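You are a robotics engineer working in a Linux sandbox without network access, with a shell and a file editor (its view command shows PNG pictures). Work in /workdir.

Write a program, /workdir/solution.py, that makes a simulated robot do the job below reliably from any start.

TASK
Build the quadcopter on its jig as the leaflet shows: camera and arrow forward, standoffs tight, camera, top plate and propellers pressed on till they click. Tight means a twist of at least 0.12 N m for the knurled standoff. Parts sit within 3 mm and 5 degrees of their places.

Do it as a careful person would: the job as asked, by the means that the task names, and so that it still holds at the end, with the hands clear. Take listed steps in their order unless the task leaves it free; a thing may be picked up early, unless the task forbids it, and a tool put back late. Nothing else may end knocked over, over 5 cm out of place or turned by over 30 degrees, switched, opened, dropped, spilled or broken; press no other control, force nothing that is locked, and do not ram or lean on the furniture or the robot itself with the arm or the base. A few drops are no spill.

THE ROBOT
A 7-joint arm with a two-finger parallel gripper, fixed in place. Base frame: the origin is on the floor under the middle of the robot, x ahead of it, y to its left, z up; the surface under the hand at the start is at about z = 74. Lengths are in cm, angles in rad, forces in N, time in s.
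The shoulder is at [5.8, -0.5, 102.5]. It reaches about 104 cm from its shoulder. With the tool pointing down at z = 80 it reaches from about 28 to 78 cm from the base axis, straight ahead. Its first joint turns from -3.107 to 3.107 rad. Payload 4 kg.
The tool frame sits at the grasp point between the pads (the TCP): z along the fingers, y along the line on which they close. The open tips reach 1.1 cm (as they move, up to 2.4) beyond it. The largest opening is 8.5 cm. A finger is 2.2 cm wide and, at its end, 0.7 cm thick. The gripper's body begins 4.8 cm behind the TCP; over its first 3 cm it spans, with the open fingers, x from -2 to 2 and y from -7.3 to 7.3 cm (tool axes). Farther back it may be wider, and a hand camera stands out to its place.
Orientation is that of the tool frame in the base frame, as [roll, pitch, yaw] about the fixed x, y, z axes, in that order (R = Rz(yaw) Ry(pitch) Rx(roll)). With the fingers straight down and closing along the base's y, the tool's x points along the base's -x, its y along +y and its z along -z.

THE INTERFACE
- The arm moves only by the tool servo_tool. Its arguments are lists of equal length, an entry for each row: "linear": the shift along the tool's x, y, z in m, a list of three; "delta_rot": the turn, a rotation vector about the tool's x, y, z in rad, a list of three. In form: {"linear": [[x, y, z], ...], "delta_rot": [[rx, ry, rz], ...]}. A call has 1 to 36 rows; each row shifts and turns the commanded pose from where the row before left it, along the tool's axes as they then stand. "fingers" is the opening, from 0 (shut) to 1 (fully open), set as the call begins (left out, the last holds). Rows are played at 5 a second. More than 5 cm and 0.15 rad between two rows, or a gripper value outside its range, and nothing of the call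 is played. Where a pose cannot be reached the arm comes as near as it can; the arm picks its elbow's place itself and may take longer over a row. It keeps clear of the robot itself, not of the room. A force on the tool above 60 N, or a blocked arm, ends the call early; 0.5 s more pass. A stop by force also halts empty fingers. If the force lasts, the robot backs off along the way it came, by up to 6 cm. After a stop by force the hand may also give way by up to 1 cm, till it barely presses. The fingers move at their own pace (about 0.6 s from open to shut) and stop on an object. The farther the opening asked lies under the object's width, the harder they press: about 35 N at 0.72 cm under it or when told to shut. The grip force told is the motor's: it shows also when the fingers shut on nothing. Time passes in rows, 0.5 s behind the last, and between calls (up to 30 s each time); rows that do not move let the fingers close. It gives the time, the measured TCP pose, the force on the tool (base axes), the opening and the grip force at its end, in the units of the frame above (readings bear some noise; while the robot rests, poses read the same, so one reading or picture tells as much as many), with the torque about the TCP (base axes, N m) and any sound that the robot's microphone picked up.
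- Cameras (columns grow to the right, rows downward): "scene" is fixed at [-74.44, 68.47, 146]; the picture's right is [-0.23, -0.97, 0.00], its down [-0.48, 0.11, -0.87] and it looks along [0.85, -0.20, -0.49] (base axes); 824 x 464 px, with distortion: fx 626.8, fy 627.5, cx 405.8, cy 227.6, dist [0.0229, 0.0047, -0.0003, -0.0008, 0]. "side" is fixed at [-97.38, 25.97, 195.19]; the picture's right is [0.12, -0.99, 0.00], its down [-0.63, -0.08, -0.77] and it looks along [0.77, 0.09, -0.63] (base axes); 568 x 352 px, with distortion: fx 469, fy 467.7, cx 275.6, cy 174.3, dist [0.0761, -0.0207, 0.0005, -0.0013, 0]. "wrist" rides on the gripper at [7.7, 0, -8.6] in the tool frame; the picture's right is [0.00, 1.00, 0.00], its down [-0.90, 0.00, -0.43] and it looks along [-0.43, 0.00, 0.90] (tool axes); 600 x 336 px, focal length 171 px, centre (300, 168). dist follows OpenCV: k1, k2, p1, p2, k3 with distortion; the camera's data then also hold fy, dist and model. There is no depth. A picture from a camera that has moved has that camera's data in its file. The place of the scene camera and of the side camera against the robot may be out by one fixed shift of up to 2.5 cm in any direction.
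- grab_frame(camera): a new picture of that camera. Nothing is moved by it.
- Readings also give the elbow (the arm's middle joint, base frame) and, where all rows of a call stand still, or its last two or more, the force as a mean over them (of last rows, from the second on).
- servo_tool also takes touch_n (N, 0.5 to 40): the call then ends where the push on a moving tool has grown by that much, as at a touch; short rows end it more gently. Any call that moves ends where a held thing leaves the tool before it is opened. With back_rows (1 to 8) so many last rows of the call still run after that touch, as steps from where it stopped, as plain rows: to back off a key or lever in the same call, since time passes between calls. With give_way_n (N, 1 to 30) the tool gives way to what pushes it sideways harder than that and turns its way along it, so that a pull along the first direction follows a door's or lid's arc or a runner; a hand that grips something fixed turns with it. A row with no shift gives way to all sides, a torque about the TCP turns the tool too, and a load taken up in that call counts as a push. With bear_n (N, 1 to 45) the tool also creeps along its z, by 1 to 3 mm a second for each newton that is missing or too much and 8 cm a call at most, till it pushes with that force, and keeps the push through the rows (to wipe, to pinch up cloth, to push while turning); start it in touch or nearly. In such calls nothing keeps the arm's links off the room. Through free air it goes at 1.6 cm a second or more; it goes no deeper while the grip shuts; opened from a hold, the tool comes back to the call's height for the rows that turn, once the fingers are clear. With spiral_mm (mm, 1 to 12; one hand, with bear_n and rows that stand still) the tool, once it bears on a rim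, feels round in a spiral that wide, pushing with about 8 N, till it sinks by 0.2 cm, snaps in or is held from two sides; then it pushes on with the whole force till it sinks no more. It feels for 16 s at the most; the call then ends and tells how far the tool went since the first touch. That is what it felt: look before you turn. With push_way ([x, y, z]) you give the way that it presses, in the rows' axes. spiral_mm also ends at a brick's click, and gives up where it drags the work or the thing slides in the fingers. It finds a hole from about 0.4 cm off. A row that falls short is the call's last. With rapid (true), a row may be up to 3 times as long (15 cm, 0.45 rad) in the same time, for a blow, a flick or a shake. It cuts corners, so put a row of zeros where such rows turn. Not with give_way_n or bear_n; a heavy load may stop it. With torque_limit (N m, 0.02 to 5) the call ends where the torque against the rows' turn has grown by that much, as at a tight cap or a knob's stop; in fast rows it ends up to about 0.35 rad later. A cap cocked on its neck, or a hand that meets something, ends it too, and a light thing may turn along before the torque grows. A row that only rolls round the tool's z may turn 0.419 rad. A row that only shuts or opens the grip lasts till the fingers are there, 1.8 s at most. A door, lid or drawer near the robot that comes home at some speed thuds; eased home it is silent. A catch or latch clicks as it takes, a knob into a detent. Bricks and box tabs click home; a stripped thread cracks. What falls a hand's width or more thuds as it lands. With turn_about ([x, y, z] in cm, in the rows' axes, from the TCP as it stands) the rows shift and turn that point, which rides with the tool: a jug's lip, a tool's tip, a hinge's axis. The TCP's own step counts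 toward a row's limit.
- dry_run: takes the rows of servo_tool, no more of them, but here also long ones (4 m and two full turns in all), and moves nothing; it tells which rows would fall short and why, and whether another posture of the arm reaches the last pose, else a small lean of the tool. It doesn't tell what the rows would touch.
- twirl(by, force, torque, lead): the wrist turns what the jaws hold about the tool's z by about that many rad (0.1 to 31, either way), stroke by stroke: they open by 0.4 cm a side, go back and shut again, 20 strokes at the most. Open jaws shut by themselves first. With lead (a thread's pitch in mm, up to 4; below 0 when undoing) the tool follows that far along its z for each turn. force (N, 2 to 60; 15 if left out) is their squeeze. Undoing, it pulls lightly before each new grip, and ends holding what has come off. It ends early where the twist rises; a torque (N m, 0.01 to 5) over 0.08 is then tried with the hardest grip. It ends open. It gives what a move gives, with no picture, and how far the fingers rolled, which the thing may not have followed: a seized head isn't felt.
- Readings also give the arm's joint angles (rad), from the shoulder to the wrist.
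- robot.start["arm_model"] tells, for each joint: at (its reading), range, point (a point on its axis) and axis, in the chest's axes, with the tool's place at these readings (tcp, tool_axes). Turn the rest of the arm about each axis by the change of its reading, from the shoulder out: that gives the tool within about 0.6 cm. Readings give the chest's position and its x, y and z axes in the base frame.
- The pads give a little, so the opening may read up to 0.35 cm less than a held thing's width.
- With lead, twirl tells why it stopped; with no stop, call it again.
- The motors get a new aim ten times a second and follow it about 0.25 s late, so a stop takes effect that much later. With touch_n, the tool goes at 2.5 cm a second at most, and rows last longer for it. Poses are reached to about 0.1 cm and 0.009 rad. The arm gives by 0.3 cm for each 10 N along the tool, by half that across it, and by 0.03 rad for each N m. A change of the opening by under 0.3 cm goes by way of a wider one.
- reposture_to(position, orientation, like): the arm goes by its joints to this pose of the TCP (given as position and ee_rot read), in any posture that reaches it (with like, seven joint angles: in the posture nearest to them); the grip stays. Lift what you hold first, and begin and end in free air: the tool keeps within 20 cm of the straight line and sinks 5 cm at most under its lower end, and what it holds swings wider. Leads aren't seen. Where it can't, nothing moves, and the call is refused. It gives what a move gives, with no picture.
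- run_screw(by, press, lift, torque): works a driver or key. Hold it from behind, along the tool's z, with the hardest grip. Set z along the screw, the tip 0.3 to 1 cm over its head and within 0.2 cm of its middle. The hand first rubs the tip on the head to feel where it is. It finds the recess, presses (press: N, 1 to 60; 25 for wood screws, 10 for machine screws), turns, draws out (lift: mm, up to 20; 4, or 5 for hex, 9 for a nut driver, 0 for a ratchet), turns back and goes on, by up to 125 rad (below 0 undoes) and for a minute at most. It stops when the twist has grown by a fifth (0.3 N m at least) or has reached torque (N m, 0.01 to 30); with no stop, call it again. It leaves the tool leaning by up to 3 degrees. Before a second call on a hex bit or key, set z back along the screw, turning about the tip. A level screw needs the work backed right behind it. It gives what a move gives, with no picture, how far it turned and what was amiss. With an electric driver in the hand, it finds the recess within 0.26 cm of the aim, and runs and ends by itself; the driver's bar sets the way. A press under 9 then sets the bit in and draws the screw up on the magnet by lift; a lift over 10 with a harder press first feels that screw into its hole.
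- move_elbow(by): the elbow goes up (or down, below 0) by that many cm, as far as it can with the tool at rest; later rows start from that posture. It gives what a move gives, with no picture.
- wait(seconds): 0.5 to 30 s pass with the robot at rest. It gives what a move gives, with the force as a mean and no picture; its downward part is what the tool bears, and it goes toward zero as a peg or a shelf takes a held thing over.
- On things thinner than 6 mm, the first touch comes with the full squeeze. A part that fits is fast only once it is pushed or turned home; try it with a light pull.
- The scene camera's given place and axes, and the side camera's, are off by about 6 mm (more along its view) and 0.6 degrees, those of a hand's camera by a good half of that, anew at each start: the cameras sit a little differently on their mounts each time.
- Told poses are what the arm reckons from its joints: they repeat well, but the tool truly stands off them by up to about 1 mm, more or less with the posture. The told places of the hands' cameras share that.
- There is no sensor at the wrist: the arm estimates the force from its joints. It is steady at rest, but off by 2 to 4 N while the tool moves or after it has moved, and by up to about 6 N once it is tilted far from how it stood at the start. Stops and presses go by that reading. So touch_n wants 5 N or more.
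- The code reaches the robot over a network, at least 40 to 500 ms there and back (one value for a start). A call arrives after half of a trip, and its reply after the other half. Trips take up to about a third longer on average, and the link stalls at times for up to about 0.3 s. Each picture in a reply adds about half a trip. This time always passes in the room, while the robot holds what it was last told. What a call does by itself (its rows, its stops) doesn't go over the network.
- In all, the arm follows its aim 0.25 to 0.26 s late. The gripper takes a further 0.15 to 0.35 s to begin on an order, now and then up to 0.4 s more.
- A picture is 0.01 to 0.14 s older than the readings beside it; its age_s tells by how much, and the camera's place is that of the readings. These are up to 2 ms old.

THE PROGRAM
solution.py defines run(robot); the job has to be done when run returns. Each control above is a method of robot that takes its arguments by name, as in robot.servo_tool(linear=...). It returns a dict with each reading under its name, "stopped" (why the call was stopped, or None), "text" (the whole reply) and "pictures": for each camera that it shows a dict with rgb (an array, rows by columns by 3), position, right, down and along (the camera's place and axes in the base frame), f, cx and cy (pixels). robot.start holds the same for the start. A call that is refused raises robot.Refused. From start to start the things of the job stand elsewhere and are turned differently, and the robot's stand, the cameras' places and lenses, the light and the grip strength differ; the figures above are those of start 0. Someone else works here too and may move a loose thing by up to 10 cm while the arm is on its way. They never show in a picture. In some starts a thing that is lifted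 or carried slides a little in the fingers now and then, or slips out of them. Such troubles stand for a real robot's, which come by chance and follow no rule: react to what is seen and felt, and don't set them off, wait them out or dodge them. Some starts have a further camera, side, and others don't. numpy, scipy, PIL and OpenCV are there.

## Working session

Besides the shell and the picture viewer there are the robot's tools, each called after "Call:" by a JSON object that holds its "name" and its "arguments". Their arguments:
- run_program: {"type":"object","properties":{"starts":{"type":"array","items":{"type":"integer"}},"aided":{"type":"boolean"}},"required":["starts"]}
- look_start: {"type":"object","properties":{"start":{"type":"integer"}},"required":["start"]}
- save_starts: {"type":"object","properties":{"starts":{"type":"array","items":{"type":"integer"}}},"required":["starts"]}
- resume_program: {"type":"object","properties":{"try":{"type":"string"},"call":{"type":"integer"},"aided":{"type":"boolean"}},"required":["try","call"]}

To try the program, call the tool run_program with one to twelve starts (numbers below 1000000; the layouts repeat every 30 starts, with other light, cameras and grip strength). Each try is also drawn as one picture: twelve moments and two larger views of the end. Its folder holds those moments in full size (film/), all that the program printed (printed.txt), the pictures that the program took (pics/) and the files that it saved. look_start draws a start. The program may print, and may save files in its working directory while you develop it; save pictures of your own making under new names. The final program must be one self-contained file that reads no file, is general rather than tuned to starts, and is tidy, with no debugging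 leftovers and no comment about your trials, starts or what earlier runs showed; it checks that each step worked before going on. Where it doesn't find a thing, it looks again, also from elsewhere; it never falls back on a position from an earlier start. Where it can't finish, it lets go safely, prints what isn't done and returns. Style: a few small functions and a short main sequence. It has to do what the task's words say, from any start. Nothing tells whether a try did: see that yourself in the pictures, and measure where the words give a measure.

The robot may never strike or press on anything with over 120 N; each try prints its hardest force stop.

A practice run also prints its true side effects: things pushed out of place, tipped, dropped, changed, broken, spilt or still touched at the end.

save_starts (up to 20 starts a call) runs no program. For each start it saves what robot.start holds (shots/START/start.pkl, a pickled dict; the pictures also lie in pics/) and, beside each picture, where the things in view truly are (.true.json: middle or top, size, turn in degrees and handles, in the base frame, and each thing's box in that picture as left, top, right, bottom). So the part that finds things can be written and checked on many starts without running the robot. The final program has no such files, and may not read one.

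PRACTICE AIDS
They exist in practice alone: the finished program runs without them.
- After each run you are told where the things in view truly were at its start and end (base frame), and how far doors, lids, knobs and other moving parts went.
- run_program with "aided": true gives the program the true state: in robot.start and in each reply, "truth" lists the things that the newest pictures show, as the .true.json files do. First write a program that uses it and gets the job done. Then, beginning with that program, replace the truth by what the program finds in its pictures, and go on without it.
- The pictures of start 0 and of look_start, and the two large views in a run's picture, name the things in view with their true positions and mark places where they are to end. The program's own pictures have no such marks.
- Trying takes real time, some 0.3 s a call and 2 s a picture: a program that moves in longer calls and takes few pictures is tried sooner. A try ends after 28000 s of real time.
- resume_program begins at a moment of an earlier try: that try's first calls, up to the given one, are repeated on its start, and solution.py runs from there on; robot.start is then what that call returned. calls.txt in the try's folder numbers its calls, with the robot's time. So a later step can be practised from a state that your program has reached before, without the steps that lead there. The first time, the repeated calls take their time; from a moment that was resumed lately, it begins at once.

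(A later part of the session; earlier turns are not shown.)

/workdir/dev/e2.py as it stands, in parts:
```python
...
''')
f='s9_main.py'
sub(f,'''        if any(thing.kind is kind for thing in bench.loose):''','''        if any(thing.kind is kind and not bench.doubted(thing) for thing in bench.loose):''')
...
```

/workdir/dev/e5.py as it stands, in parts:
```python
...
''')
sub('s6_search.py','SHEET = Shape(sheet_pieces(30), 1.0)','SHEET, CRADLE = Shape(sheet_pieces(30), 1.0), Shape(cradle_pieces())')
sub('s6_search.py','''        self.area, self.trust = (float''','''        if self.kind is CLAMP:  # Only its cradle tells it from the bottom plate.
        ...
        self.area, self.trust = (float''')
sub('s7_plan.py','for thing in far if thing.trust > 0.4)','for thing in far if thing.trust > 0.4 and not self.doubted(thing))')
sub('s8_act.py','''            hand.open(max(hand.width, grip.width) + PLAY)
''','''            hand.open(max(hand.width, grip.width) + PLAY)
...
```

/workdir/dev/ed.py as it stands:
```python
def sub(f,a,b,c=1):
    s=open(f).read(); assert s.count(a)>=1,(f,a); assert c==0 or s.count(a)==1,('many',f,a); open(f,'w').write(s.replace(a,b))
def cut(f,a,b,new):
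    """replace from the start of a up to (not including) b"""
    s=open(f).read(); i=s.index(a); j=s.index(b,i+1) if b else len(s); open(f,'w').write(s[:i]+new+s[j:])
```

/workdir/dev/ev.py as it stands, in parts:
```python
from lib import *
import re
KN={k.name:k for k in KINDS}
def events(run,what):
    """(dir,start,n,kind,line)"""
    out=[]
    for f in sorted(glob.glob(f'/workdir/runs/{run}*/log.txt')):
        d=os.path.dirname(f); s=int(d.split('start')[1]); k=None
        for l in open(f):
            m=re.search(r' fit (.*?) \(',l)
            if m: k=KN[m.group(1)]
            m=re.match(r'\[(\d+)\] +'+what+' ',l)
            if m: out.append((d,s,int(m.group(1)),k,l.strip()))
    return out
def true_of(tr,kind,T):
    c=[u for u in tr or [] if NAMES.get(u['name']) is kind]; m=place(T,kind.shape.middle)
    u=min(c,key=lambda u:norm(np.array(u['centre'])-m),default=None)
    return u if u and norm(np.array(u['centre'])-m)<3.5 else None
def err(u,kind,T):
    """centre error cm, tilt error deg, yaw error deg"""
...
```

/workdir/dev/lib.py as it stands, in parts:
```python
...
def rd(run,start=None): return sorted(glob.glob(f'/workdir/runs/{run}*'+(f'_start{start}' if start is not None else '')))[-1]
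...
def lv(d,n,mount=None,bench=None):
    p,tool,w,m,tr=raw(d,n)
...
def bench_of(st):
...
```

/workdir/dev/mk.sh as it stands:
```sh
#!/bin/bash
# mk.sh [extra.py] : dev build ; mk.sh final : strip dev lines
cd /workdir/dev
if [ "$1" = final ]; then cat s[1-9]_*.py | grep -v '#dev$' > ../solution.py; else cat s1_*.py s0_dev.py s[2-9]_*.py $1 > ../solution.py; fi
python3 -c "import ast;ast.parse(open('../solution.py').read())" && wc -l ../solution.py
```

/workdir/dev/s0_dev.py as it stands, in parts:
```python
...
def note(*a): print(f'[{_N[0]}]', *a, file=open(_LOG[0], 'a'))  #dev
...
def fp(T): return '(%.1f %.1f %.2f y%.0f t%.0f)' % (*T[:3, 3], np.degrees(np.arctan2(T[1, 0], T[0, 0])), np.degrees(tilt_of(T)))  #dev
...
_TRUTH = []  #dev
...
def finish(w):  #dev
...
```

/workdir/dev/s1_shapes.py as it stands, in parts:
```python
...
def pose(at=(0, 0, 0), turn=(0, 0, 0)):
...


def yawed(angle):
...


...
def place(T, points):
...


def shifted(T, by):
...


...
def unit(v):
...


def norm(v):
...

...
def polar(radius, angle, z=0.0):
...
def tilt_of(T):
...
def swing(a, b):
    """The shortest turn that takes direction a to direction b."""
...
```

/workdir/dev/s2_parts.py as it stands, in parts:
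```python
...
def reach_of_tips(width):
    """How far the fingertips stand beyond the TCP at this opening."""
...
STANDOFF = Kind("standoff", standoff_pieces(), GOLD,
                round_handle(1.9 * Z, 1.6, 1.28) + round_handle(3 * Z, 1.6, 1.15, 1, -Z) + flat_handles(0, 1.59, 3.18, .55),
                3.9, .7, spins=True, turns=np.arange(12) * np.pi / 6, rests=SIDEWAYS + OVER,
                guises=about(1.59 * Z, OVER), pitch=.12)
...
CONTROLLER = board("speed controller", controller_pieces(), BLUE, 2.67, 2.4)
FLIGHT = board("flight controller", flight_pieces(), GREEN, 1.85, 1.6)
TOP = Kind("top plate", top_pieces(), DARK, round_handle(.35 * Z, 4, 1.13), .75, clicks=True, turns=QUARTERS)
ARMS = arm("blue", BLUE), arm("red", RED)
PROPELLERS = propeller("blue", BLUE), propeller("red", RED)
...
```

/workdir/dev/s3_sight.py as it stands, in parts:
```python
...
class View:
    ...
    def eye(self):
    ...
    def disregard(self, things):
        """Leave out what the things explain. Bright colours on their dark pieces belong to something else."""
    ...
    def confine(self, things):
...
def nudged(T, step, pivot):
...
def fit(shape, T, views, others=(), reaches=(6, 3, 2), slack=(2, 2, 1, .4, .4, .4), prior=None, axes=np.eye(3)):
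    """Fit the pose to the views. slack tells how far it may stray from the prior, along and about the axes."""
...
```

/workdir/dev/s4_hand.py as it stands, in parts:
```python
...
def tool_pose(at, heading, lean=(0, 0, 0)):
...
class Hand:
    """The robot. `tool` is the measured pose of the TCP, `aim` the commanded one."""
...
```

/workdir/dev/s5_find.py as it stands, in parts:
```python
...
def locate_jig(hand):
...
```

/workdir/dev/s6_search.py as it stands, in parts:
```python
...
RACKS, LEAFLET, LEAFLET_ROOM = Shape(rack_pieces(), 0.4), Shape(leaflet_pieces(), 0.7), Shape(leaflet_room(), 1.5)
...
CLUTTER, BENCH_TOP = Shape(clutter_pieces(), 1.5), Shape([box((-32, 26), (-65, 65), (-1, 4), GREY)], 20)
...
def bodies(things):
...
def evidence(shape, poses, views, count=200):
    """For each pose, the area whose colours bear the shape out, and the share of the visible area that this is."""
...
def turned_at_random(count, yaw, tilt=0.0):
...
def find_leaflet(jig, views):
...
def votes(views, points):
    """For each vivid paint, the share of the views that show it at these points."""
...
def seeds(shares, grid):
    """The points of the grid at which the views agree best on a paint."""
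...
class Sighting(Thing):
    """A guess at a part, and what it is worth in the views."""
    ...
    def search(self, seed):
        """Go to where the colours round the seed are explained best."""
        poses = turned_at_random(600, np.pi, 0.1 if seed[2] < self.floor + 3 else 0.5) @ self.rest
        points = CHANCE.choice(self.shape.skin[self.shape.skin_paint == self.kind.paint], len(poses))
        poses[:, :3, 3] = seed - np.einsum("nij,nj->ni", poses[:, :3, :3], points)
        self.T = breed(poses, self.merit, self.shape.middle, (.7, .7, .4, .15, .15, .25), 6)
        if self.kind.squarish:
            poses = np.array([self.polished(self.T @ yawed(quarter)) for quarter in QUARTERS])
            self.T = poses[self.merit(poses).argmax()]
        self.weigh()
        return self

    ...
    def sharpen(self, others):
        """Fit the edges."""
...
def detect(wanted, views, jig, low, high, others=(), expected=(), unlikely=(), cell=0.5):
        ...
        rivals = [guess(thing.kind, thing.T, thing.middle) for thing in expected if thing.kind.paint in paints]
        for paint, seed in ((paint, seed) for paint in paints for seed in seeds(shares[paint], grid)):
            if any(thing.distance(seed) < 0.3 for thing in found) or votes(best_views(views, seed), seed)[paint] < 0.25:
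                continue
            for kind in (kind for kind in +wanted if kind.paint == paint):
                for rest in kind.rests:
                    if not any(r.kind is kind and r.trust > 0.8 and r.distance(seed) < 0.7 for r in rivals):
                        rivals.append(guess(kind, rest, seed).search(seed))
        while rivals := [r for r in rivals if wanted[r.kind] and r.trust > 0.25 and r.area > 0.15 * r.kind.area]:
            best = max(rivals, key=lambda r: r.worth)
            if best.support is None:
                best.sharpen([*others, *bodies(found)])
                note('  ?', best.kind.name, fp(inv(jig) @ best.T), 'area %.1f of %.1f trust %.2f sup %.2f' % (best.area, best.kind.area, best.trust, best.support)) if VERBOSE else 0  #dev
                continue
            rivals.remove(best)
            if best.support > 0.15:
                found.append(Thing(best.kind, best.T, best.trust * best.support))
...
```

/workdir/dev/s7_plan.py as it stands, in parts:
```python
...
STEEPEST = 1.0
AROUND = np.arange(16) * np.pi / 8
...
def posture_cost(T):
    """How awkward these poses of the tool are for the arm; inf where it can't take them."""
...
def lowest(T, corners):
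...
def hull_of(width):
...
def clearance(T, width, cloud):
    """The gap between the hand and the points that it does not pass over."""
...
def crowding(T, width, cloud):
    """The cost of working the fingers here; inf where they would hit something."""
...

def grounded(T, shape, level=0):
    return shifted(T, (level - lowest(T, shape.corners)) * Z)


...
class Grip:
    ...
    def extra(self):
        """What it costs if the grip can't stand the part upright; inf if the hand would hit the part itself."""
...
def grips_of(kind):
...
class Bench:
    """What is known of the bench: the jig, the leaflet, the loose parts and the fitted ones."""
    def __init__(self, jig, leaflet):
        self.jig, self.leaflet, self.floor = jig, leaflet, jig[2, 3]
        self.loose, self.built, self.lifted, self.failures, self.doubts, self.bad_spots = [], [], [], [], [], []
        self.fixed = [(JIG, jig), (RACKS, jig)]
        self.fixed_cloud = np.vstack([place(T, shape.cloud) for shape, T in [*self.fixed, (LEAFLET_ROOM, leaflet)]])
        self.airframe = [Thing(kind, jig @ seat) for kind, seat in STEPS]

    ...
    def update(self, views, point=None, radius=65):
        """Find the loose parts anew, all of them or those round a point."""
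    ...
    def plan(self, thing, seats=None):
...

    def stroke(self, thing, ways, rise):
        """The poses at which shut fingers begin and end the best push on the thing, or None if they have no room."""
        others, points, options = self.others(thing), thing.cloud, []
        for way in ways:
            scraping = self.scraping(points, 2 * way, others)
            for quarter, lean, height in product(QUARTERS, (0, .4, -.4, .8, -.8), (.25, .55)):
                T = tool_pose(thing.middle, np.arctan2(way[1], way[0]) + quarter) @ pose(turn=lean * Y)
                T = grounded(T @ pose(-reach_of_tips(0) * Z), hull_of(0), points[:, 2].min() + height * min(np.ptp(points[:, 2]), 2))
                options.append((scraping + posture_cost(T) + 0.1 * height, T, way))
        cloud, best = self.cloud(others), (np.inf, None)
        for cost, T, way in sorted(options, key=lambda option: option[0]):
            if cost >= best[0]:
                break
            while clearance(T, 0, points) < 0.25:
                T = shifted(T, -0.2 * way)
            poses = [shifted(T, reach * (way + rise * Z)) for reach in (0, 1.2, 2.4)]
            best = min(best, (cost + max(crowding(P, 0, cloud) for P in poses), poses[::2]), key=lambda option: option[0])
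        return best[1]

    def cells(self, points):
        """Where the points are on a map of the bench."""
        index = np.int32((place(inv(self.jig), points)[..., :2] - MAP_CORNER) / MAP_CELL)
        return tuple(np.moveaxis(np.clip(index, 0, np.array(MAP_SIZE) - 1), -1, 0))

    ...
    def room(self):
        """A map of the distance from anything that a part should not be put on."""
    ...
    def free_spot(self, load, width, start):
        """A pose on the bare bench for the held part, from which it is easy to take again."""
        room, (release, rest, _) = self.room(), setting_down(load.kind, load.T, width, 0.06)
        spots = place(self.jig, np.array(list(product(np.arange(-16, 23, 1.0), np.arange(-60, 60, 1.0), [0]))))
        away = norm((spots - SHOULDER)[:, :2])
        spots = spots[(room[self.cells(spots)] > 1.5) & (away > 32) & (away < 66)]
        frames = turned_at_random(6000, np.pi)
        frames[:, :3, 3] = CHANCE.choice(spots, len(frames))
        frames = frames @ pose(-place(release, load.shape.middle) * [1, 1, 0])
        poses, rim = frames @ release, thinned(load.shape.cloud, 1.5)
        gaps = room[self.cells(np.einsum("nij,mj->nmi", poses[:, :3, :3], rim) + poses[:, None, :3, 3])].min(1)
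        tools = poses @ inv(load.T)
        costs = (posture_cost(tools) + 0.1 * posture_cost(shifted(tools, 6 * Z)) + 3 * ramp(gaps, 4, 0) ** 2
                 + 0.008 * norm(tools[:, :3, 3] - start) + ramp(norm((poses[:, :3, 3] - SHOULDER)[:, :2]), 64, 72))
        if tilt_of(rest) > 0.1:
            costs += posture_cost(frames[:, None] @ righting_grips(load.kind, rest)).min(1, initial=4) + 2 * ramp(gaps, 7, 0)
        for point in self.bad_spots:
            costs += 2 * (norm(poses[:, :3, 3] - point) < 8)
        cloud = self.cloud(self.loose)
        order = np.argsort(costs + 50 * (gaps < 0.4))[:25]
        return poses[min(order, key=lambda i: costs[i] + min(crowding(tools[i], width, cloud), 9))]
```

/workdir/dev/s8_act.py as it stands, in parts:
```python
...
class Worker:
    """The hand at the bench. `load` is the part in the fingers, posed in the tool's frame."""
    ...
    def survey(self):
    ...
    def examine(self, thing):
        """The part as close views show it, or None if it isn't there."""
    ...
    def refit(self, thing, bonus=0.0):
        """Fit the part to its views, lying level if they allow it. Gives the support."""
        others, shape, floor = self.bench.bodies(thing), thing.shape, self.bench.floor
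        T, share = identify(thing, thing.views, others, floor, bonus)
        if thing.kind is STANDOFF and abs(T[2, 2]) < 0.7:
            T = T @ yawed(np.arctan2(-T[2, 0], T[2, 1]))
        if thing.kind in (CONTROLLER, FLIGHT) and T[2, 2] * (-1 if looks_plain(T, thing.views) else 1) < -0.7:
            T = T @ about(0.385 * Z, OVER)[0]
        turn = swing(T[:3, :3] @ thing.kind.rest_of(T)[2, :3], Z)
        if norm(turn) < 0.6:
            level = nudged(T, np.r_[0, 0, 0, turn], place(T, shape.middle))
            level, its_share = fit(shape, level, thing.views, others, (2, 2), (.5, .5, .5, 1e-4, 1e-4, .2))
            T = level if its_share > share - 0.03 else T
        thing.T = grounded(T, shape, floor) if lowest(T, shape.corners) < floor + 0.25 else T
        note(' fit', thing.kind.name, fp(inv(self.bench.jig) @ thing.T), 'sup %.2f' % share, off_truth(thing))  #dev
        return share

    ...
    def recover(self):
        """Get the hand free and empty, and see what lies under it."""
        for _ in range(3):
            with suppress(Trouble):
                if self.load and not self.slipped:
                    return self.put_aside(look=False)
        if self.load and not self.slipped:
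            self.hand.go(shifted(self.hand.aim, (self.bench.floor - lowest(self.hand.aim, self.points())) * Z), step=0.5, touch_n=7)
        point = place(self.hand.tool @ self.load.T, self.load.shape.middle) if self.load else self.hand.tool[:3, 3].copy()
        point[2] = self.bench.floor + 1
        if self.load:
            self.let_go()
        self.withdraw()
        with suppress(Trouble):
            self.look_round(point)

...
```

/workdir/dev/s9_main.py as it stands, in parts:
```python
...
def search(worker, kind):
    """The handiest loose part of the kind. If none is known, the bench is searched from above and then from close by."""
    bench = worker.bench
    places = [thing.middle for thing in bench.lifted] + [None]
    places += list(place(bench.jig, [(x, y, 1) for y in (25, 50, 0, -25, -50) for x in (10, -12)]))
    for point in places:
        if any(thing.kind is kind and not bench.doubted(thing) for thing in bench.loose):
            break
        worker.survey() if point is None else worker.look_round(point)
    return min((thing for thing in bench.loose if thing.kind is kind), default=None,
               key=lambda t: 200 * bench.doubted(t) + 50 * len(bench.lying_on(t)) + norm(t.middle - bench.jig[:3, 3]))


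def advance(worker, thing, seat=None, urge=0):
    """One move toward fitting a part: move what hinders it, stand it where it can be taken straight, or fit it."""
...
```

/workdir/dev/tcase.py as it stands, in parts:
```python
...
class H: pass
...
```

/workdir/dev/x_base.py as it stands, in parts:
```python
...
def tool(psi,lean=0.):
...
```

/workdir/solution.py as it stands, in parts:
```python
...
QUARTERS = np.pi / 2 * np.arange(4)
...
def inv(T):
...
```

```bash
cd /workdir/dev; cat > t.py <<'E'
from tcase import *
d=rd('021',18)
for ns in ((287,288,289),(317,318,319)):
  V=[lv(d,m) for m in ns]; b=bench_of(V[0].state); u=[u for u in V[2].truth if 'antenna' in u['name']][0]; c=np.array(u['centre'])
  best=(0,)
  for az in np.arange(0,6.28,.25):
    for y in np.arange(0,1.57,.26):
        T=pose(c,np.radians(59)*polar(1,az))@yawed(y)@pose(-TOP.shape.middle); e=evidence(TOP.shape,T[None],V)
        if e[0][0]>best[0]: best=(e[0][0],e[1][0],T)
  T,sh=fit(TOP.shape,best[2],V,b.bodies(),(6,4,3,2),(.5,.5,.5,.2,.2,.2)); print(best[:2],fp(inv(b.jig)@T),sh,place(T,TOP.shape.middle)-c)
  for v in V: v.confine([(BENCH_TOP,b.jig)]); v.disregard([(LEAFLET_ROOM,b.leaflet),*bodies(b.built)])
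  print('masked',evidence(TOP.shape,T[None],V))
  grid=place(b.jig,np.stack(np.meshgrid(np.arange(-8,12,.5),np.arange(-4,14,.5),np.arange(.5,8,1.1)),-1)); S=seeds(votes(V,grid)[DARK],grid); print(place(inv(b.jig),S).round(1) if S else S)
  for sd in S:
    for r in range(3):
      g=Sighting(TOP,np.eye(4),V,b.floor,1).search(sd); a=(g.area,g.trust); g.sharpen(b.bodies()); print(fp(inv(b.jig)@g.T),np.round(a,2),round(g.support,2))
E
OMP_NUM_THREADS=1 python3 t.py 2>&1 | cut -c1-200
```

```text
(np.float32(12.552253), np.float32(0.596353)) (2.2 5.0 4.32 y-157 t60) 0.6077063788993347 [-0.08  0.03  0.06]
masked (array([8.67], dtype=float32), array([0.65], dtype=float32))
[[-1.   5.   2.7]
 [ 9.  11.   0.5]
 [ 4.5  5.   7.1]
 [ 5.   7.5  0.5]
 [ 6.   1.   0.5]
 [-3.5 -2.   0.5]
 [ 4.  10.5  7.1]
 [-8.   9.   1.6]
 [ 1.   9.   7.1]
 [-8.  12.   4.9]]
(0.3 1.8 4.42 y69 t11) [4.46 0.82] 0.21
(1.2 1.3 1.77 y77 t15) [4.29 0.74] 0.21
(0.7 1.7 2.97 y160 t10) [4.47 0.71] 0.16
(6.9 9.5 0.60 y2 t1) [3.77 0.19] 0.13
(6.8 9.6 0.69 y3 t4) [3.92 0.19] 0.1
(7.2 8.3 2.03 y-131 t25) [3.2  0.24] 0.17
(0.4 1.7 4.85 y-105 t30) [4.76 0.79] 0.18
(2.2 5.0 4.32 y-157 t60) [8.94 0.59] 0.61
(2.2 5.0 4.33 y23 t60) [8.14 0.62] 0.61
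(2.0 6.1 1.28 y-20 t10) [6.49 0.31] 0.16
(2.6 2.7 0.56 y-179 t2) [4.74 0.45] 0.06
(2.4 2.4 1.15 y-173 t3) [4.67 0.46] 0.2
(0.3 1.6 3.03 y-107 t26) [4.43 0.76] 0.12
(0.3 1.1 2.84 y70 t8) [3.46 0.87] 0.13
(1.7 0.6 1.95 y-25 t15) [3.68 0.7 ] 0.17
(1.0 1.2 0.98 y74 t5) [4.52 0.67] 0.25
(0.7 1.1 1.49 y70 t7) [4.02 0.69] 0.27
(0.4 0.9 1.60 y67 t14) [4.33 0.73] 0.3
(2.6 9.2 6.28 y-159 t59) [3.38 0.35] 0.11
(1.3 7.4 7.15 y37 t53) [3.17 0.41] 0.11
(1.9 7.5 7.01 y-87 t39) [4.14 0.42] 0.15
(-3.7 5.7 1.37 y-60 t9) [1.15 0.08] 0.11
(-3.7 5.7 1.26 y-59 t11) [1.31 0.08] 0.13
(-4.3 3.5 2.66 y160 t34) [1.66 0.16] 0.09
(1.7 7.8 6.18 y95 t50) [4.45 0.43] 0.07
(1.8 6.1 4.21 y-130 t41) [5.12 0.4 ] 0.15
(1.9 6.6 4.11 y-18 t39) [5.05 0.41] 0.08
(-5.7 13.0 5.52 y-171 t97) [1.92 0.5 ] 0.16
(-6.4 11.0 5.51 y24 t76) [1.18 0.59] 0.04
(-6.1 9.5 5.77 y143 t86) [1.54 0.33] 0.13
(np.float32(11.411973), np.float32(0.6059968)) (2.2 5.0 4.28 y-157 t60) 0.5997332969782251 [-0.07  0.04  0.02]
masked (array([8.34], dtype=float32), array([0.7], dtype=float32))
[[-1.   5.   3.8]
 [ 9.  11.   0.5]
 [ 4.5  7.   6. ]
 [ 4.5  5.   7.1]
 [-4.  -2.   0.5]
 [ 7.5  5.   0.5]
 [-8.   9.5  6. ]
 [ 4.5  2.   2.7]
 [-8.   6.   1.6]
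 [ 8.5  0.   0.5]
 [ 1.  11.5  0.5]]
(0.6 1.1 2.12 y-109 t18) [4.8  0.92] 0.15
(2.2 5.0 4.28 y-157 t60) [8.98 0.55] 0.61
(1.0 0.8 3.13 y72 t15) [4.87 0.87] 0.1
(6.8 8.0 1.57 y-132 t19) [4.05 0.28] 0.12
(8.7 8.6 1.54 y154 t16) [2.5  0.18] 0.19
(6.9 7.9 1.50 y-133 t19) [3.7  0.24] 0.12
(2.2 5.0 4.29 y113 t60) [7.33 0.61] 0.6
(2.2 5.0 4.28 y-157 t60) [6.53 0.54] 0.6
(1.9 5.0 4.69 y-153 t53) [6.06 0.55] 0.23
(2.2 5.0 4.27 y-157 t60) [8.13 0.59] 0.6
(2.2 5.0 4.28 y113 t60) [7.59 0.61] 0.6
(2.2 5.0 4.52 y95 t61) [7.19 0.58] 0.22
(0.8 0.9 0.89 y72 t3) [4.98 0.86] 0.24
(0.6 1.0 1.81 y-109 t2) [4.07 0.94] 0.27
(0.9 1.0 1.27 y73 t5) [5.22 0.86] 0.2
(2.1 5.4 1.37 y175 t16) [6.05 0.27] 0.1
(2.4 4.9 4.06 y-153 t53) [8.39 0.48] 0.39
(2.7 4.7 3.38 y-153 t43) [7.65 0.42] 0.25
(-9.6 9.0 8.55 y-38 t61) [3.   0.53] 0.02
(-10.9 10.1 4.28 y-28 t44) [2.35 0.41] 0.03
(-10.0 8.0 6.65 y63 t33) [2.83 0.39] 0.02
(0.8 0.9 1.43 y72 t9) [4.88 0.84] 0.19
(0.5 0.6 1.86 y-109 t2) [4.52 0.88] 0.14
(0.9 1.1 1.74 y163 t13) [5.6 0.9] 0.17
(-10.4 9.9 2.53 y-18 t23) [2.93 0.49] 0.07
(-10.4 10.0 2.75 y-17 t29) [3.14 0.49] 0.09
(-5.5 2.6 3.43 y-105 t39) [3.94 0.41] 0.04
(2.3 1.5 2.28 y3 t14) [2.93 0.76] 0.05
(4.1 1.5 1.36 y10 t11) [2.82 0.58] 0.26
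(1.6 1.4 2.22 y77 t15) [2.52 0.78] 0.08
(1.6 4.7 1.58 y-96 t20) [5.54 0.28] 0.09
(2.4 5.4 1.91 y177 t20) [6.41 0.34] 0.1
(1.7 5.4 1.08 y168 t8) [6.91 0.33] 0.06
```

```bash
cd /workdir/dev; cat > e.py <<'E'
from ed import *
f='s6_search.py'
sub(f,'''        poses = turned_at_random(600, np.pi, 0.1 if seed[2] < self.floor + 3 else 0.5) @ self.rest
''','''        tilts = 0.1, 0.1 if seed[2] < self.floor + 4 else 0.6
        poses = np.vstack([turned_at_random(300, np.pi, tilt) for tilt in tilts]) @ self.rest
''')
sub(f,'r.area > 0.15 * r.kind.area','r.area > 0.13 * r.kind.area')
sub('s7_plan.py','''        self.loose, self.built, self.lifted, self.failures, self.doubts, self.bad_spots = [], [], [], [], [], []
''','''        self.loose, self.built, self.lifted = [], [], []
        self.failures, self.doubts, self.bad_spots, self.mishaps = [], [], [], []
''')
sub('s8_act.py','''        point[2] = self.bench.floor + 1
''','''        point[2] = self.bench.floor + 1
        self.bench.mishaps.append(point)
''')
sub('s9_main.py','places = [thing.middle for thing in bench.lifted] + [None]','places = 2 * bench.mishaps[-1:] + [thing.middle for thing in bench.lifted] + [None]')
E
python3 e.py; cat > x_gym.py <<'E'
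_sd = setting_down
def sd_over(kind, held, width, give=0.0):
    for rest, steepest in product(sorted(kind.rests, key=lambda r: -tilt_of(r)), STEEPEST + give - np.arange(4) * 0.06):
        lean = swing(-(rest @ inv(held))[:3, 2], Z)
        excess = max(norm(lean) - steepest, 0)
        T = grounded(pose(turn=unit(lean) * excess) @ rest, kind.shape)
        steady = 0.5 if kind in ARMS else 1.2
        if kind in PROPELLERS and tilt_of(rest) > 3 and abs(unit(lean) @ rest[:3, 0]) > .5: steady = .3
        if kind in PROPELLERS and tilt_of(rest) < 3: steady = .2
        if excess < steady + 0.06 + give and lowest(T @ inv(held), hull_of(width).corners) > -0.08 - 3 * give:
            return T, np.eye(4), 2 * (np.pi - tilt_of(rest)) + 0.5 * excess
    return grounded(kind.rests[0], kind.shape), kind.rests[0], np.inf
def mode(kind, over):
    global setting_down
    setting_down = (lambda k, *a: (sd_over if k is kind else _sd)(k, *a)) if over else _sd
    for g in grips_of(kind): g.__dict__.pop('extra', None)
def run(robot):
    cv2.setNumThreads(1)
    hand = Hand(robot)
    jig, views = locate_jig(hand)
    views = views[1:] + survey(hand, jig)
    w = Worker(hand, Bench(jig, find_leaflet(jig, views))); b = w.bench
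    b.update(views); del views
    rng = np.random.default_rng(int(abs(jig[:3, 3].sum()) * 1000))
    for kind in [PROPELLERS[rng.integers(2)], ARMS[rng.integers(2)], [FLIGHT, CONTROLLER][rng.integers(2)], PROPELLERS[rng.integers(2)]]:
        note('== GYM', kind.name, 't %.0f' % hand.time)
        thing = search(w, kind)
        if thing is None: continue
        at, res = thing.middle, []
        for over, limit in ((True, 4), (False, 7)):
            mode(kind, over)
            for i in range(limit):
                try:
                    c = [t for t in b.loose if t.kind is kind] or [search(w, kind)]
                    thing = c[-1] if i or not over else thing
                    thing = w.examine(thing)
                    if thing is None: continue
                    res.append('%s%.0f' % ('o' if over else 'r', np.degrees(tilt_of(thing.T))))
                    if tilt_of(thing.T) > 2 if over else tilt_of(thing.T) < .45: break
                    ex = w.examine; state_ = [thing]
                    w.examine = lambda t: state_.pop() if state_ and t is state_[0] else ex(t)
                    try: advance(w, thing)
                    finally: del w.examine
                except Trouble as e:
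                    note('!!', e, extra(hand)); res.append('!'); w.recover()
        print(kind.name, *res)
    finish(w)
E
OMP_NUM_THREADS=1 python3 tsv.py 017 2>&1 | cut -c1-200; cat tfake.py | head -50
```

```text
0 17 16s [('flight controller', 99)] []
10 17 16s [('flight controller', 99)] [('red propeller', 0.17)]
11 17 18s [('speed controller', 99)] []
12 18 17s [] []
13 18 20s [] []
15 18 16s [] []
16 17 16s [('speed controller', 99)] []
17 18 17s [] [('flight controller', 0.16)]
19 18 18s [] [('speed controller', 0.25)]
2 18 19s [] [('red propeller', 0.23)]
26 18 15s [] [('flight controller', 0.16), ('red propeller', 0.15)]
8 17 17s [('top plate', 99)] [('standoff', 0.28), ('standoff', 0.27), ('flight controller', 0.19)]
# control-flow test with a kinematic fake robot and perfect sight
from lib import *
import lib,warnings; warnings.simplefilter('ignore')
D={**pickle.load(open('/tmp/det0.pkl','rb')),**pickle.load(open('/tmp/det6.pkl','rb'))}
pic,tool0,*_=raw(rd('011',3),30); K=inv(tool0)@told_pose(pic)
class Fake:
    class Refused(Exception): pass
    def __init__(s): s.T=over(45,.3,100,0); s.w=8.5; s.t=0; s.worker=None; s.bad=Counter(); s.start=s.reply(); s.start['pictures']=s.grab_frame('wrist')['pictures']
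    def reply(s,text=''): return dict(position=s.T[:3,3].tolist(),ee_rot=Rotation.from_matrix(s.T[:3,:3]).as_euler('xyz'),gripper_width=s.w,contact_force=[0,0,0],text=text,stopped=None,time_s=s.t,**{'joint angles':[0]*7})
    def servo_tool(s,linear,delta_rot,fingers=None,**k):
        assert 0<len(linear)<=36
        if fingers is not None: s.w=fingers*8.5 or s.next_w
        w=s.worker; cl=w.bench.cloud(w.bench.loose if w.load else [])
        for l,r in zip(linear,delta_rot):
            assert norm(np.array(l))<.05 and norm(np.array(r))<.15,(l,r)
            s.T=s.T@pose(np.array(l)*100,r); s.t+=.2
            if not np.isfinite(posture_cost(s.T)): s.bad['reach']+=1; s.bad['%.1f'%wrap(lean_and_heading(s.T)[1]-bearing(s.T))+'/%.0f'%norm(place(s.T,-WRIST*Z)-SHOULDER)]+=1
            if clearance(s.T,s.w,cl)<-.05: s.bad['hit %.2f %s %s'%(clearance(s.T,s.w,cl),fp(inv(w.bench.jig)@s.T),bool(w.load))]+=1
        s.t+=.7; return s.reply('heard: snap' if 'bear_n' in k else '')
    def twirl(s,**k): return s.reply('rose to the torque')
    def grab_frame(s,camera):
        C=s.T@K; return dict(pictures=dict(wrist={**pic,'position':C[:3,3],'right':C[:3,0],'down':C[:3,1],'along':C[:3,2]}))
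lib.identify=lambda t,*a:(t.T,.9); lib.support=lambda *a:.9; lib.keep=lambda *a:0; lib.fit=lambda sh,T,*a,**k:(T,.9); lib.evidence=lambda *a:(np.ones(1),np.ones(1)); lib.report=lambda b:0
def upd(b,views,point=None,radius=65):
    for t in b.loose:
        if t.trust==.6:
            r=t.kind.rest_of(t.T); t.T=grounded(nudged(t.T,np.r_[0,0,0,swing(t.T[:3,:3]@r[2,:3],Z)],t.middle),t.shape,b.floor); t.trust=1
    return [t for t in b.loose if point is not None and norm(t.middle-point)<radius]
Bench.update=upd
g0=Worker.grasp
def grasp(w,thing,grip): w.hand.robot.next_w=grip.width; g0(w,thing,grip)
Worker.grasp=grasp
for s in map(int,sys.argv[1:]):
    J,lf,F=D[s]; log=[]; lib.note=lambda *a:log.append(' '.join(map(str,a)))
    r=Fake(); b=Bench(J,lf); b.loose=things(F); w=r.worker=Worker(Hand(r),b); t0=time.time(); out=[]
    for seat in b.airframe:
        if not any(t.kind is seat.kind for t in b.loose): b.built.append(seat); out.append('(no %s)'%seat.kind.name); continue
        n=len(log); ok=fit_part(w,seat)
        out.append(seat.kind.name.split()[-1][:3]+''.join('a' if 'plan aside' in l else '!'+l[3:22] if l[:2]=='!!' else '' for l in log[n:])+('' if ok else ' FAIL')+(str(dict(r.bad)) if r.bad else '')); r.bad.clear()
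        if not ok: break
    if os.environ.get("V"): print("\n".join(log[-int(os.environ["V"]):]))
    print(s,'t %.0f cpu %.0f'%(r.t,time.time()-t0),*out)
```

```bash
cd /workdir/dev; export OMP_NUM_THREADS=1; python3 tfake.py 0 14 19 2>&1 | cut -c1-400; ./mk.sh x_gym.py
```

```text
0 t 758 cpu 8 plaaaa arm arma{'hit -0.67 (5.1 -13.7 4.93 y178 t119) True': 1, 'hit -0.93 (5.1 -13.7 4.51 y178 t119) True': 1, 'hit -1.18 (5.1 -13.7 4.09 y178 t119) True': 1, 'hit -1.44 (5.1 -13.7 3.67 y178 t119) True': 1, 'hit -1.70 (5.1 -13.7 3.25 y178 t119) True': 1, 'hit -1.93 (5.1 -13.7 2.83 y178 t119) True': 1, 'hit -1.96 (5.1 -13.7 2.72 y178 t119) True': 1, 'hit -1.99 (5.1 -13.7 2.61 y178 t1
14 t 713 cpu 6 plaaa arm arm arma arm pla sta staa sta sta cam con con pla pro pro pro pro
19 t 683 cpu 5 plaaaa arm arm arm arm pla sta sta sta sta{'reach': 1, '1.2/72': 1} cam con{'reach': 4, '0.3/72': 2, '0.3/71': 1, '0.3/70': 1} con pla pro pro pro pro
2051 ../solution.py
```

```bash
cd /workdir/dev; export OMP_NUM_THREADS=1; V=200 python3 tfake.py 0 2>&1 | grep -E 'plan|aside|==' | head -24| cut -c1-200; python3 tfake.py 0 | cut -c1-1500
```

```text
 plan aside at 9.5 2.0 0.4 w 0.7 lean 90 cost 1.65
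 aside (-4.5 -14.9 0.78 y-2 t29) [-0.0 0.0 -0.1 -0.0 -0.0 0.0] [0 0 0]
 plan direct at 14.0 -0.0 3.2 w 2.8 lean 0 cost 0.50
== blue arm t 224 cpu 4
 plan direct at 7.8 0.0 2.4 w 1.8 lean 0 cost 0.30
== red arm t 256 cpu 4
 plan direct at 7.5 -0.0 2.6 w 1.8 lean 20 cost 1.93
== clamp plate t 295 cpu 5
 plan direct at -0.0 1.4 3.0 w 3.3 lean 0 cost 0.15
== standoff t 328 cpu 5
 plan direct at -0.0 -0.0 4.3 w 1.6 lean 0 cost 0.00
== standoff t 360 cpu 5
 plan direct at -0.0 -0.0 4.3 w 1.6 lean 0 cost 0.00
== standoff t 392 cpu 6
 plan aside at 0.5 0.3 4.5 w 1.6 lean 30 cost 0.92
 aside (-4.0 -16.0 0.03 y-57 t0) [0.0 0.0 -6.0 -0.0 0.0 -0.0] [0 0 0]
 plan direct at 0.0 0.0 4.3 w 1.6 lean 0 cost 0.00
== standoff t 449 cpu 6
 plan aside at -0.0 2.0 3.8 w 1.6 lean 50 cost 2.21
 aside (18.0 -33.0 0.03 y64 t0) [0.0 0.0 -5.9 -0.0 0.0 0.0] [0 0 0]
 plan direct at -0.0 -0.0 4.3 w 1.6 lean 0 cost 0.00
== camera t 508 cpu 7
 plan direct at 0.0 -0.0 3.3 w 1.8 lean 0 cost 0.23
== speed controller t 546 cpu 7
0 t 758 cpu 8 plaaaa arm arma{'hit -0.67 (5.1 -13.7 4.93 y178 t119) True': 1, 'hit -0.93 (5.1 -13.7 4.51 y178 t119) True': 1, 'hit -1.18 (5.1 -13.7 4.09 y178 t119) True': 1, 'hit -1.44 (5.1 -13.7 3.67 y178 t119) True': 1, 'hit -1.70 (5.1 -13.7 3.25 y178 t119) True': 1, 'hit -1.93 (5.1 -13.7 2.83 y178 t119) True': 1, 'hit -1.96 (5.1 -13.7 2.72 y178 t119) True': 1, 'hit -1.99 (5.1 -13.7 2.61 y178 t119) True': 1, 'hit -2.01 (5.1 -13.7 2.50 y178 t119) True': 1, 'hit -2.04 (5.1 -13.7 2.40 y178 t119) True': 1, 'hit -2.06 (5.1 -13.7 2.29 y178 t119) True': 1, 'hit -2.09 (5.1 -13.7 2.18 y178 t119) True': 1, 'hit -2.11 (5.1 -13.7 2.08 y178 t119) True': 1, 'hit -2.11 (5.1 -13.7 2.08 y178 t119) False': 2, 'hit -1.77 (5.1 -12.8 2.56 y178 t119) False': 1, 'hit -1.39 (5.1 -11.9 3.05 y178 t119) False':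 1, 'hit -0.08 (5.3 -8.8 4.84 y178 t119) False': 1} arm arm pla sta sta staa staa{'reach': 3, '-0.7/71': 1, '-0.7/73': 2} cam con (no flight controller) pla pro pro pro pro
```

```bash
cd /workdir/dev; cat > e.py <<'E'
from ed import *
sub('s7_plan.py','''        cloud = self.cloud(self.loose)
        order = np.argsort(costs + 50 * (gaps < 0.4))[:25]
        return poses[min(order, key=lambda i: costs[i] + min(crowding(tools[i], width, cloud), 9))]
''','''        cloud, costs = self.cloud(self.loose), costs + 50 * (gaps < 0.4)
        return poses[cheapest(costs, lambda i: min(crowding(tools[i], width, cloud), 9))]
''')
sub('s7_plan.py','''def grounded(T, shape''','''def cheapest(costs, more):
    """The index at which cost and further cost are least. The further cost is worked out only where it matters."""
    totals = {}
    for i in np.argsort(costs)[:600]:
        if costs[i] > min(totals.values(), default=np.inf):
            break
        totals[i] = costs[i] + more(i)
    return min(totals, key=totals.get)


def grounded(T, shape''')
cut('s7_plan.py','    def stroke(self','    def cells(self','''    def stroke(self, thing, ways, rise):
        """The poses at which shut fingers begin and end the best push on the thing, or None if they have no room."""
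        others, points = self.others(thing), thing.cloud
        cloud, levels = self.cloud(others), points[:, 2].min() + np.array([.25, .55]) * min(np.ptp(points[:, 2]), 2)
        costs, strokes = [], []
        for way in ways:
            scraping = self.scraping(points, 2 * way, others)
            for quarter, lean, level in product(QUARTERS, (0, .4, -.4, .8, -.8), levels):
                T = tool_pose(thing.middle, np.arctan2(way[1], way[0]) + quarter) @ pose(turn=lean * Y)
                T = grounded(T @ pose(-reach_of_tips(0) * Z), hull_of(0), level)
                while clearance(T, 0, points) < 0.25:
                    T = shifted(T, -0.2 * way)
                costs.append(scraping + posture_cost(T) + 0.1 * (level - levels[0]))
                strokes.append([shifted(T, reach * (way + rise * Z)) for reach in (0, 1.2, 2.4)])

        def tightness(i):
            return max(crowding(T, 0, cloud) for T in strokes[i])

        best = cheapest(costs, tightness)
        return strokes[best][::2] if costs[best] + tightness(best) < np.inf else None

''')
E
python3 e.py; export OMP_NUM_THREADS=1; python3 tfake.py 0 4 7 2>&1 | cut -c1-300; cat > t.py <<'E'
from tcase import *
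for a in [(28,253,'standoff'),(28,227,'standoff'),(20,309,'red propeller'),(5,199,'red propeller')]: ex(*a)
E
python3 t.py | cut -c1-160; ./mk.sh x_gym.py
```

```text
0 t 759 cpu 8 plaaaa arm arma arm arm pla sta sta staa staa{'reach': 3, '-0.7/71': 1, '-0.7/73': 2} cam con (no flight controller) pla pro pro pro pro
4 t 698 cpu 6 plaaa arm arm arm arm plaa sta sta sta sta cam con con{'hit -0.08 (-0.0 0.0 6.47 y90 t180) True': 1} pla pro pro pro pro
7 t 745 cpu 6 plaaaa arm arm arm arm pla sta staa staa sta cam con con pla pro pro pro pro
[0]  fit standoff (9.1 -11.1 2.47 y-130 t125) sup 0.63 T(0 0 -3 t90)
[0]  fit standoff (0.6 -4.6 1.29 y-79 t90) sup 0.92 T(1 0 0 t90)
[0]  fit red propeller (7.1 -20.2 1.56 y-13 t134) sup 0.81 T(1 0 -0 t136)
[0]  fit red propeller (4.1 29.0 1.74 y-43 t180) sup 0.86 T(-0 -1 -0 t178)
--- 28 253 standoff
  t 2.1
  first None t 12.3
  stroke None t 15.6
--- 28 227 standoff
  t 0.6
  first None t 10.9
  stroke ('(-3.1 -7.0 3.23 y135 t180)', array([1.7, 1.7, 0. ])) t 15.1
--- 20 309 red propeller
  t 0.7
  first None t 0.3
  stroke ('(-0.1 -19.6 2.86 y-90 t180)', array([2.4, 0. , 0. ])) t 4.1
  topple ('(7.8 -17.3 2.86 y-103 t180)', array([-0.5, -2.3,  1.6]))
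--- 5 199 red propeller
  t 0.5
  first red propeller t 0.1
  grip [ 0.   0.  -1.9] 1.8 lean 180 cost 6.20 tool lean 0 release tilt 119 rest 90 toollean 61 low -0.22
  way out [0. 0. 0.] t 0.0
  topple ('(5.7 30.8 2.77 y-133 t180)', array([-1.6, -1.8,  1.6]))
2062 ../solution.py
```

```bash
cd /workdir/dev; cat > e.py <<'E'
from ed import *
cut('s8_act.py','        if norm(turn) < 0.6:','        thing.T = grounded','''        level = nudged(T, np.r_[0, 0, 0, turn], place(T, shape.middle))
        level, its_share = fit(shape, level, thing.views, others, (3, 2, 2), (.5, .5, .5, 1e-4, 1e-4, .2))
        if its_share > share - 0.03:
            T, share = level, max(share, its_share)
''')
E
python3 e.py; export OMP_NUM_THREADS=1; cat > t.py <<'E'
from tcase import *
d=rd('021',28); 
for n in (253,259,265):
  V=[lv(d,m) for m in range(n-2,n+1)]; b=bench_of(V[0].state); lib._TRUTH[:]=V[-1].truth
  t=min([t for t in b.loose if t.kind is STANDOFF],key=lambda t:norm(t.middle-V[-1].tool[:3,3])); w=Worker(H(),b); w.views_of=lambda *a:V; w.look_round=lambda p:0; f=w.examine(t)
print(b.stroke(f,[polar(1,a) for a in AROUND],0) is None)
oth=b.others(f); b.loose=[f]; st=b.stroke(f,[polar(1,a) for a in AROUND],0); print('alone',st and (fp(inv(b.jig)@st[0]),((st[1]-st[0])[:3,3]@b.jig[:3,:3]).round(1))); print(b.plan(f).cost)
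E
python3 t.py | cut -c1-160
```

```text
[0]  fit standoff (9.2 -11.5 1.34 y-136 t90) sup 0.86 T(1 -0 -0 t90)
[0]  fit standoff (9.2 -11.5 1.34 y-135 t90) sup 0.91 T(1 -0 -0 t90)
[0]  fit standoff (9.2 -11.5 1.35 y-135 t92) sup 0.94 T(1 -0 0 t90)
True
alone None
inf
```

```bash
cd /workdir/dev; ./mk.sh x_gym.py
```

```text
2062 ../solution.py
```

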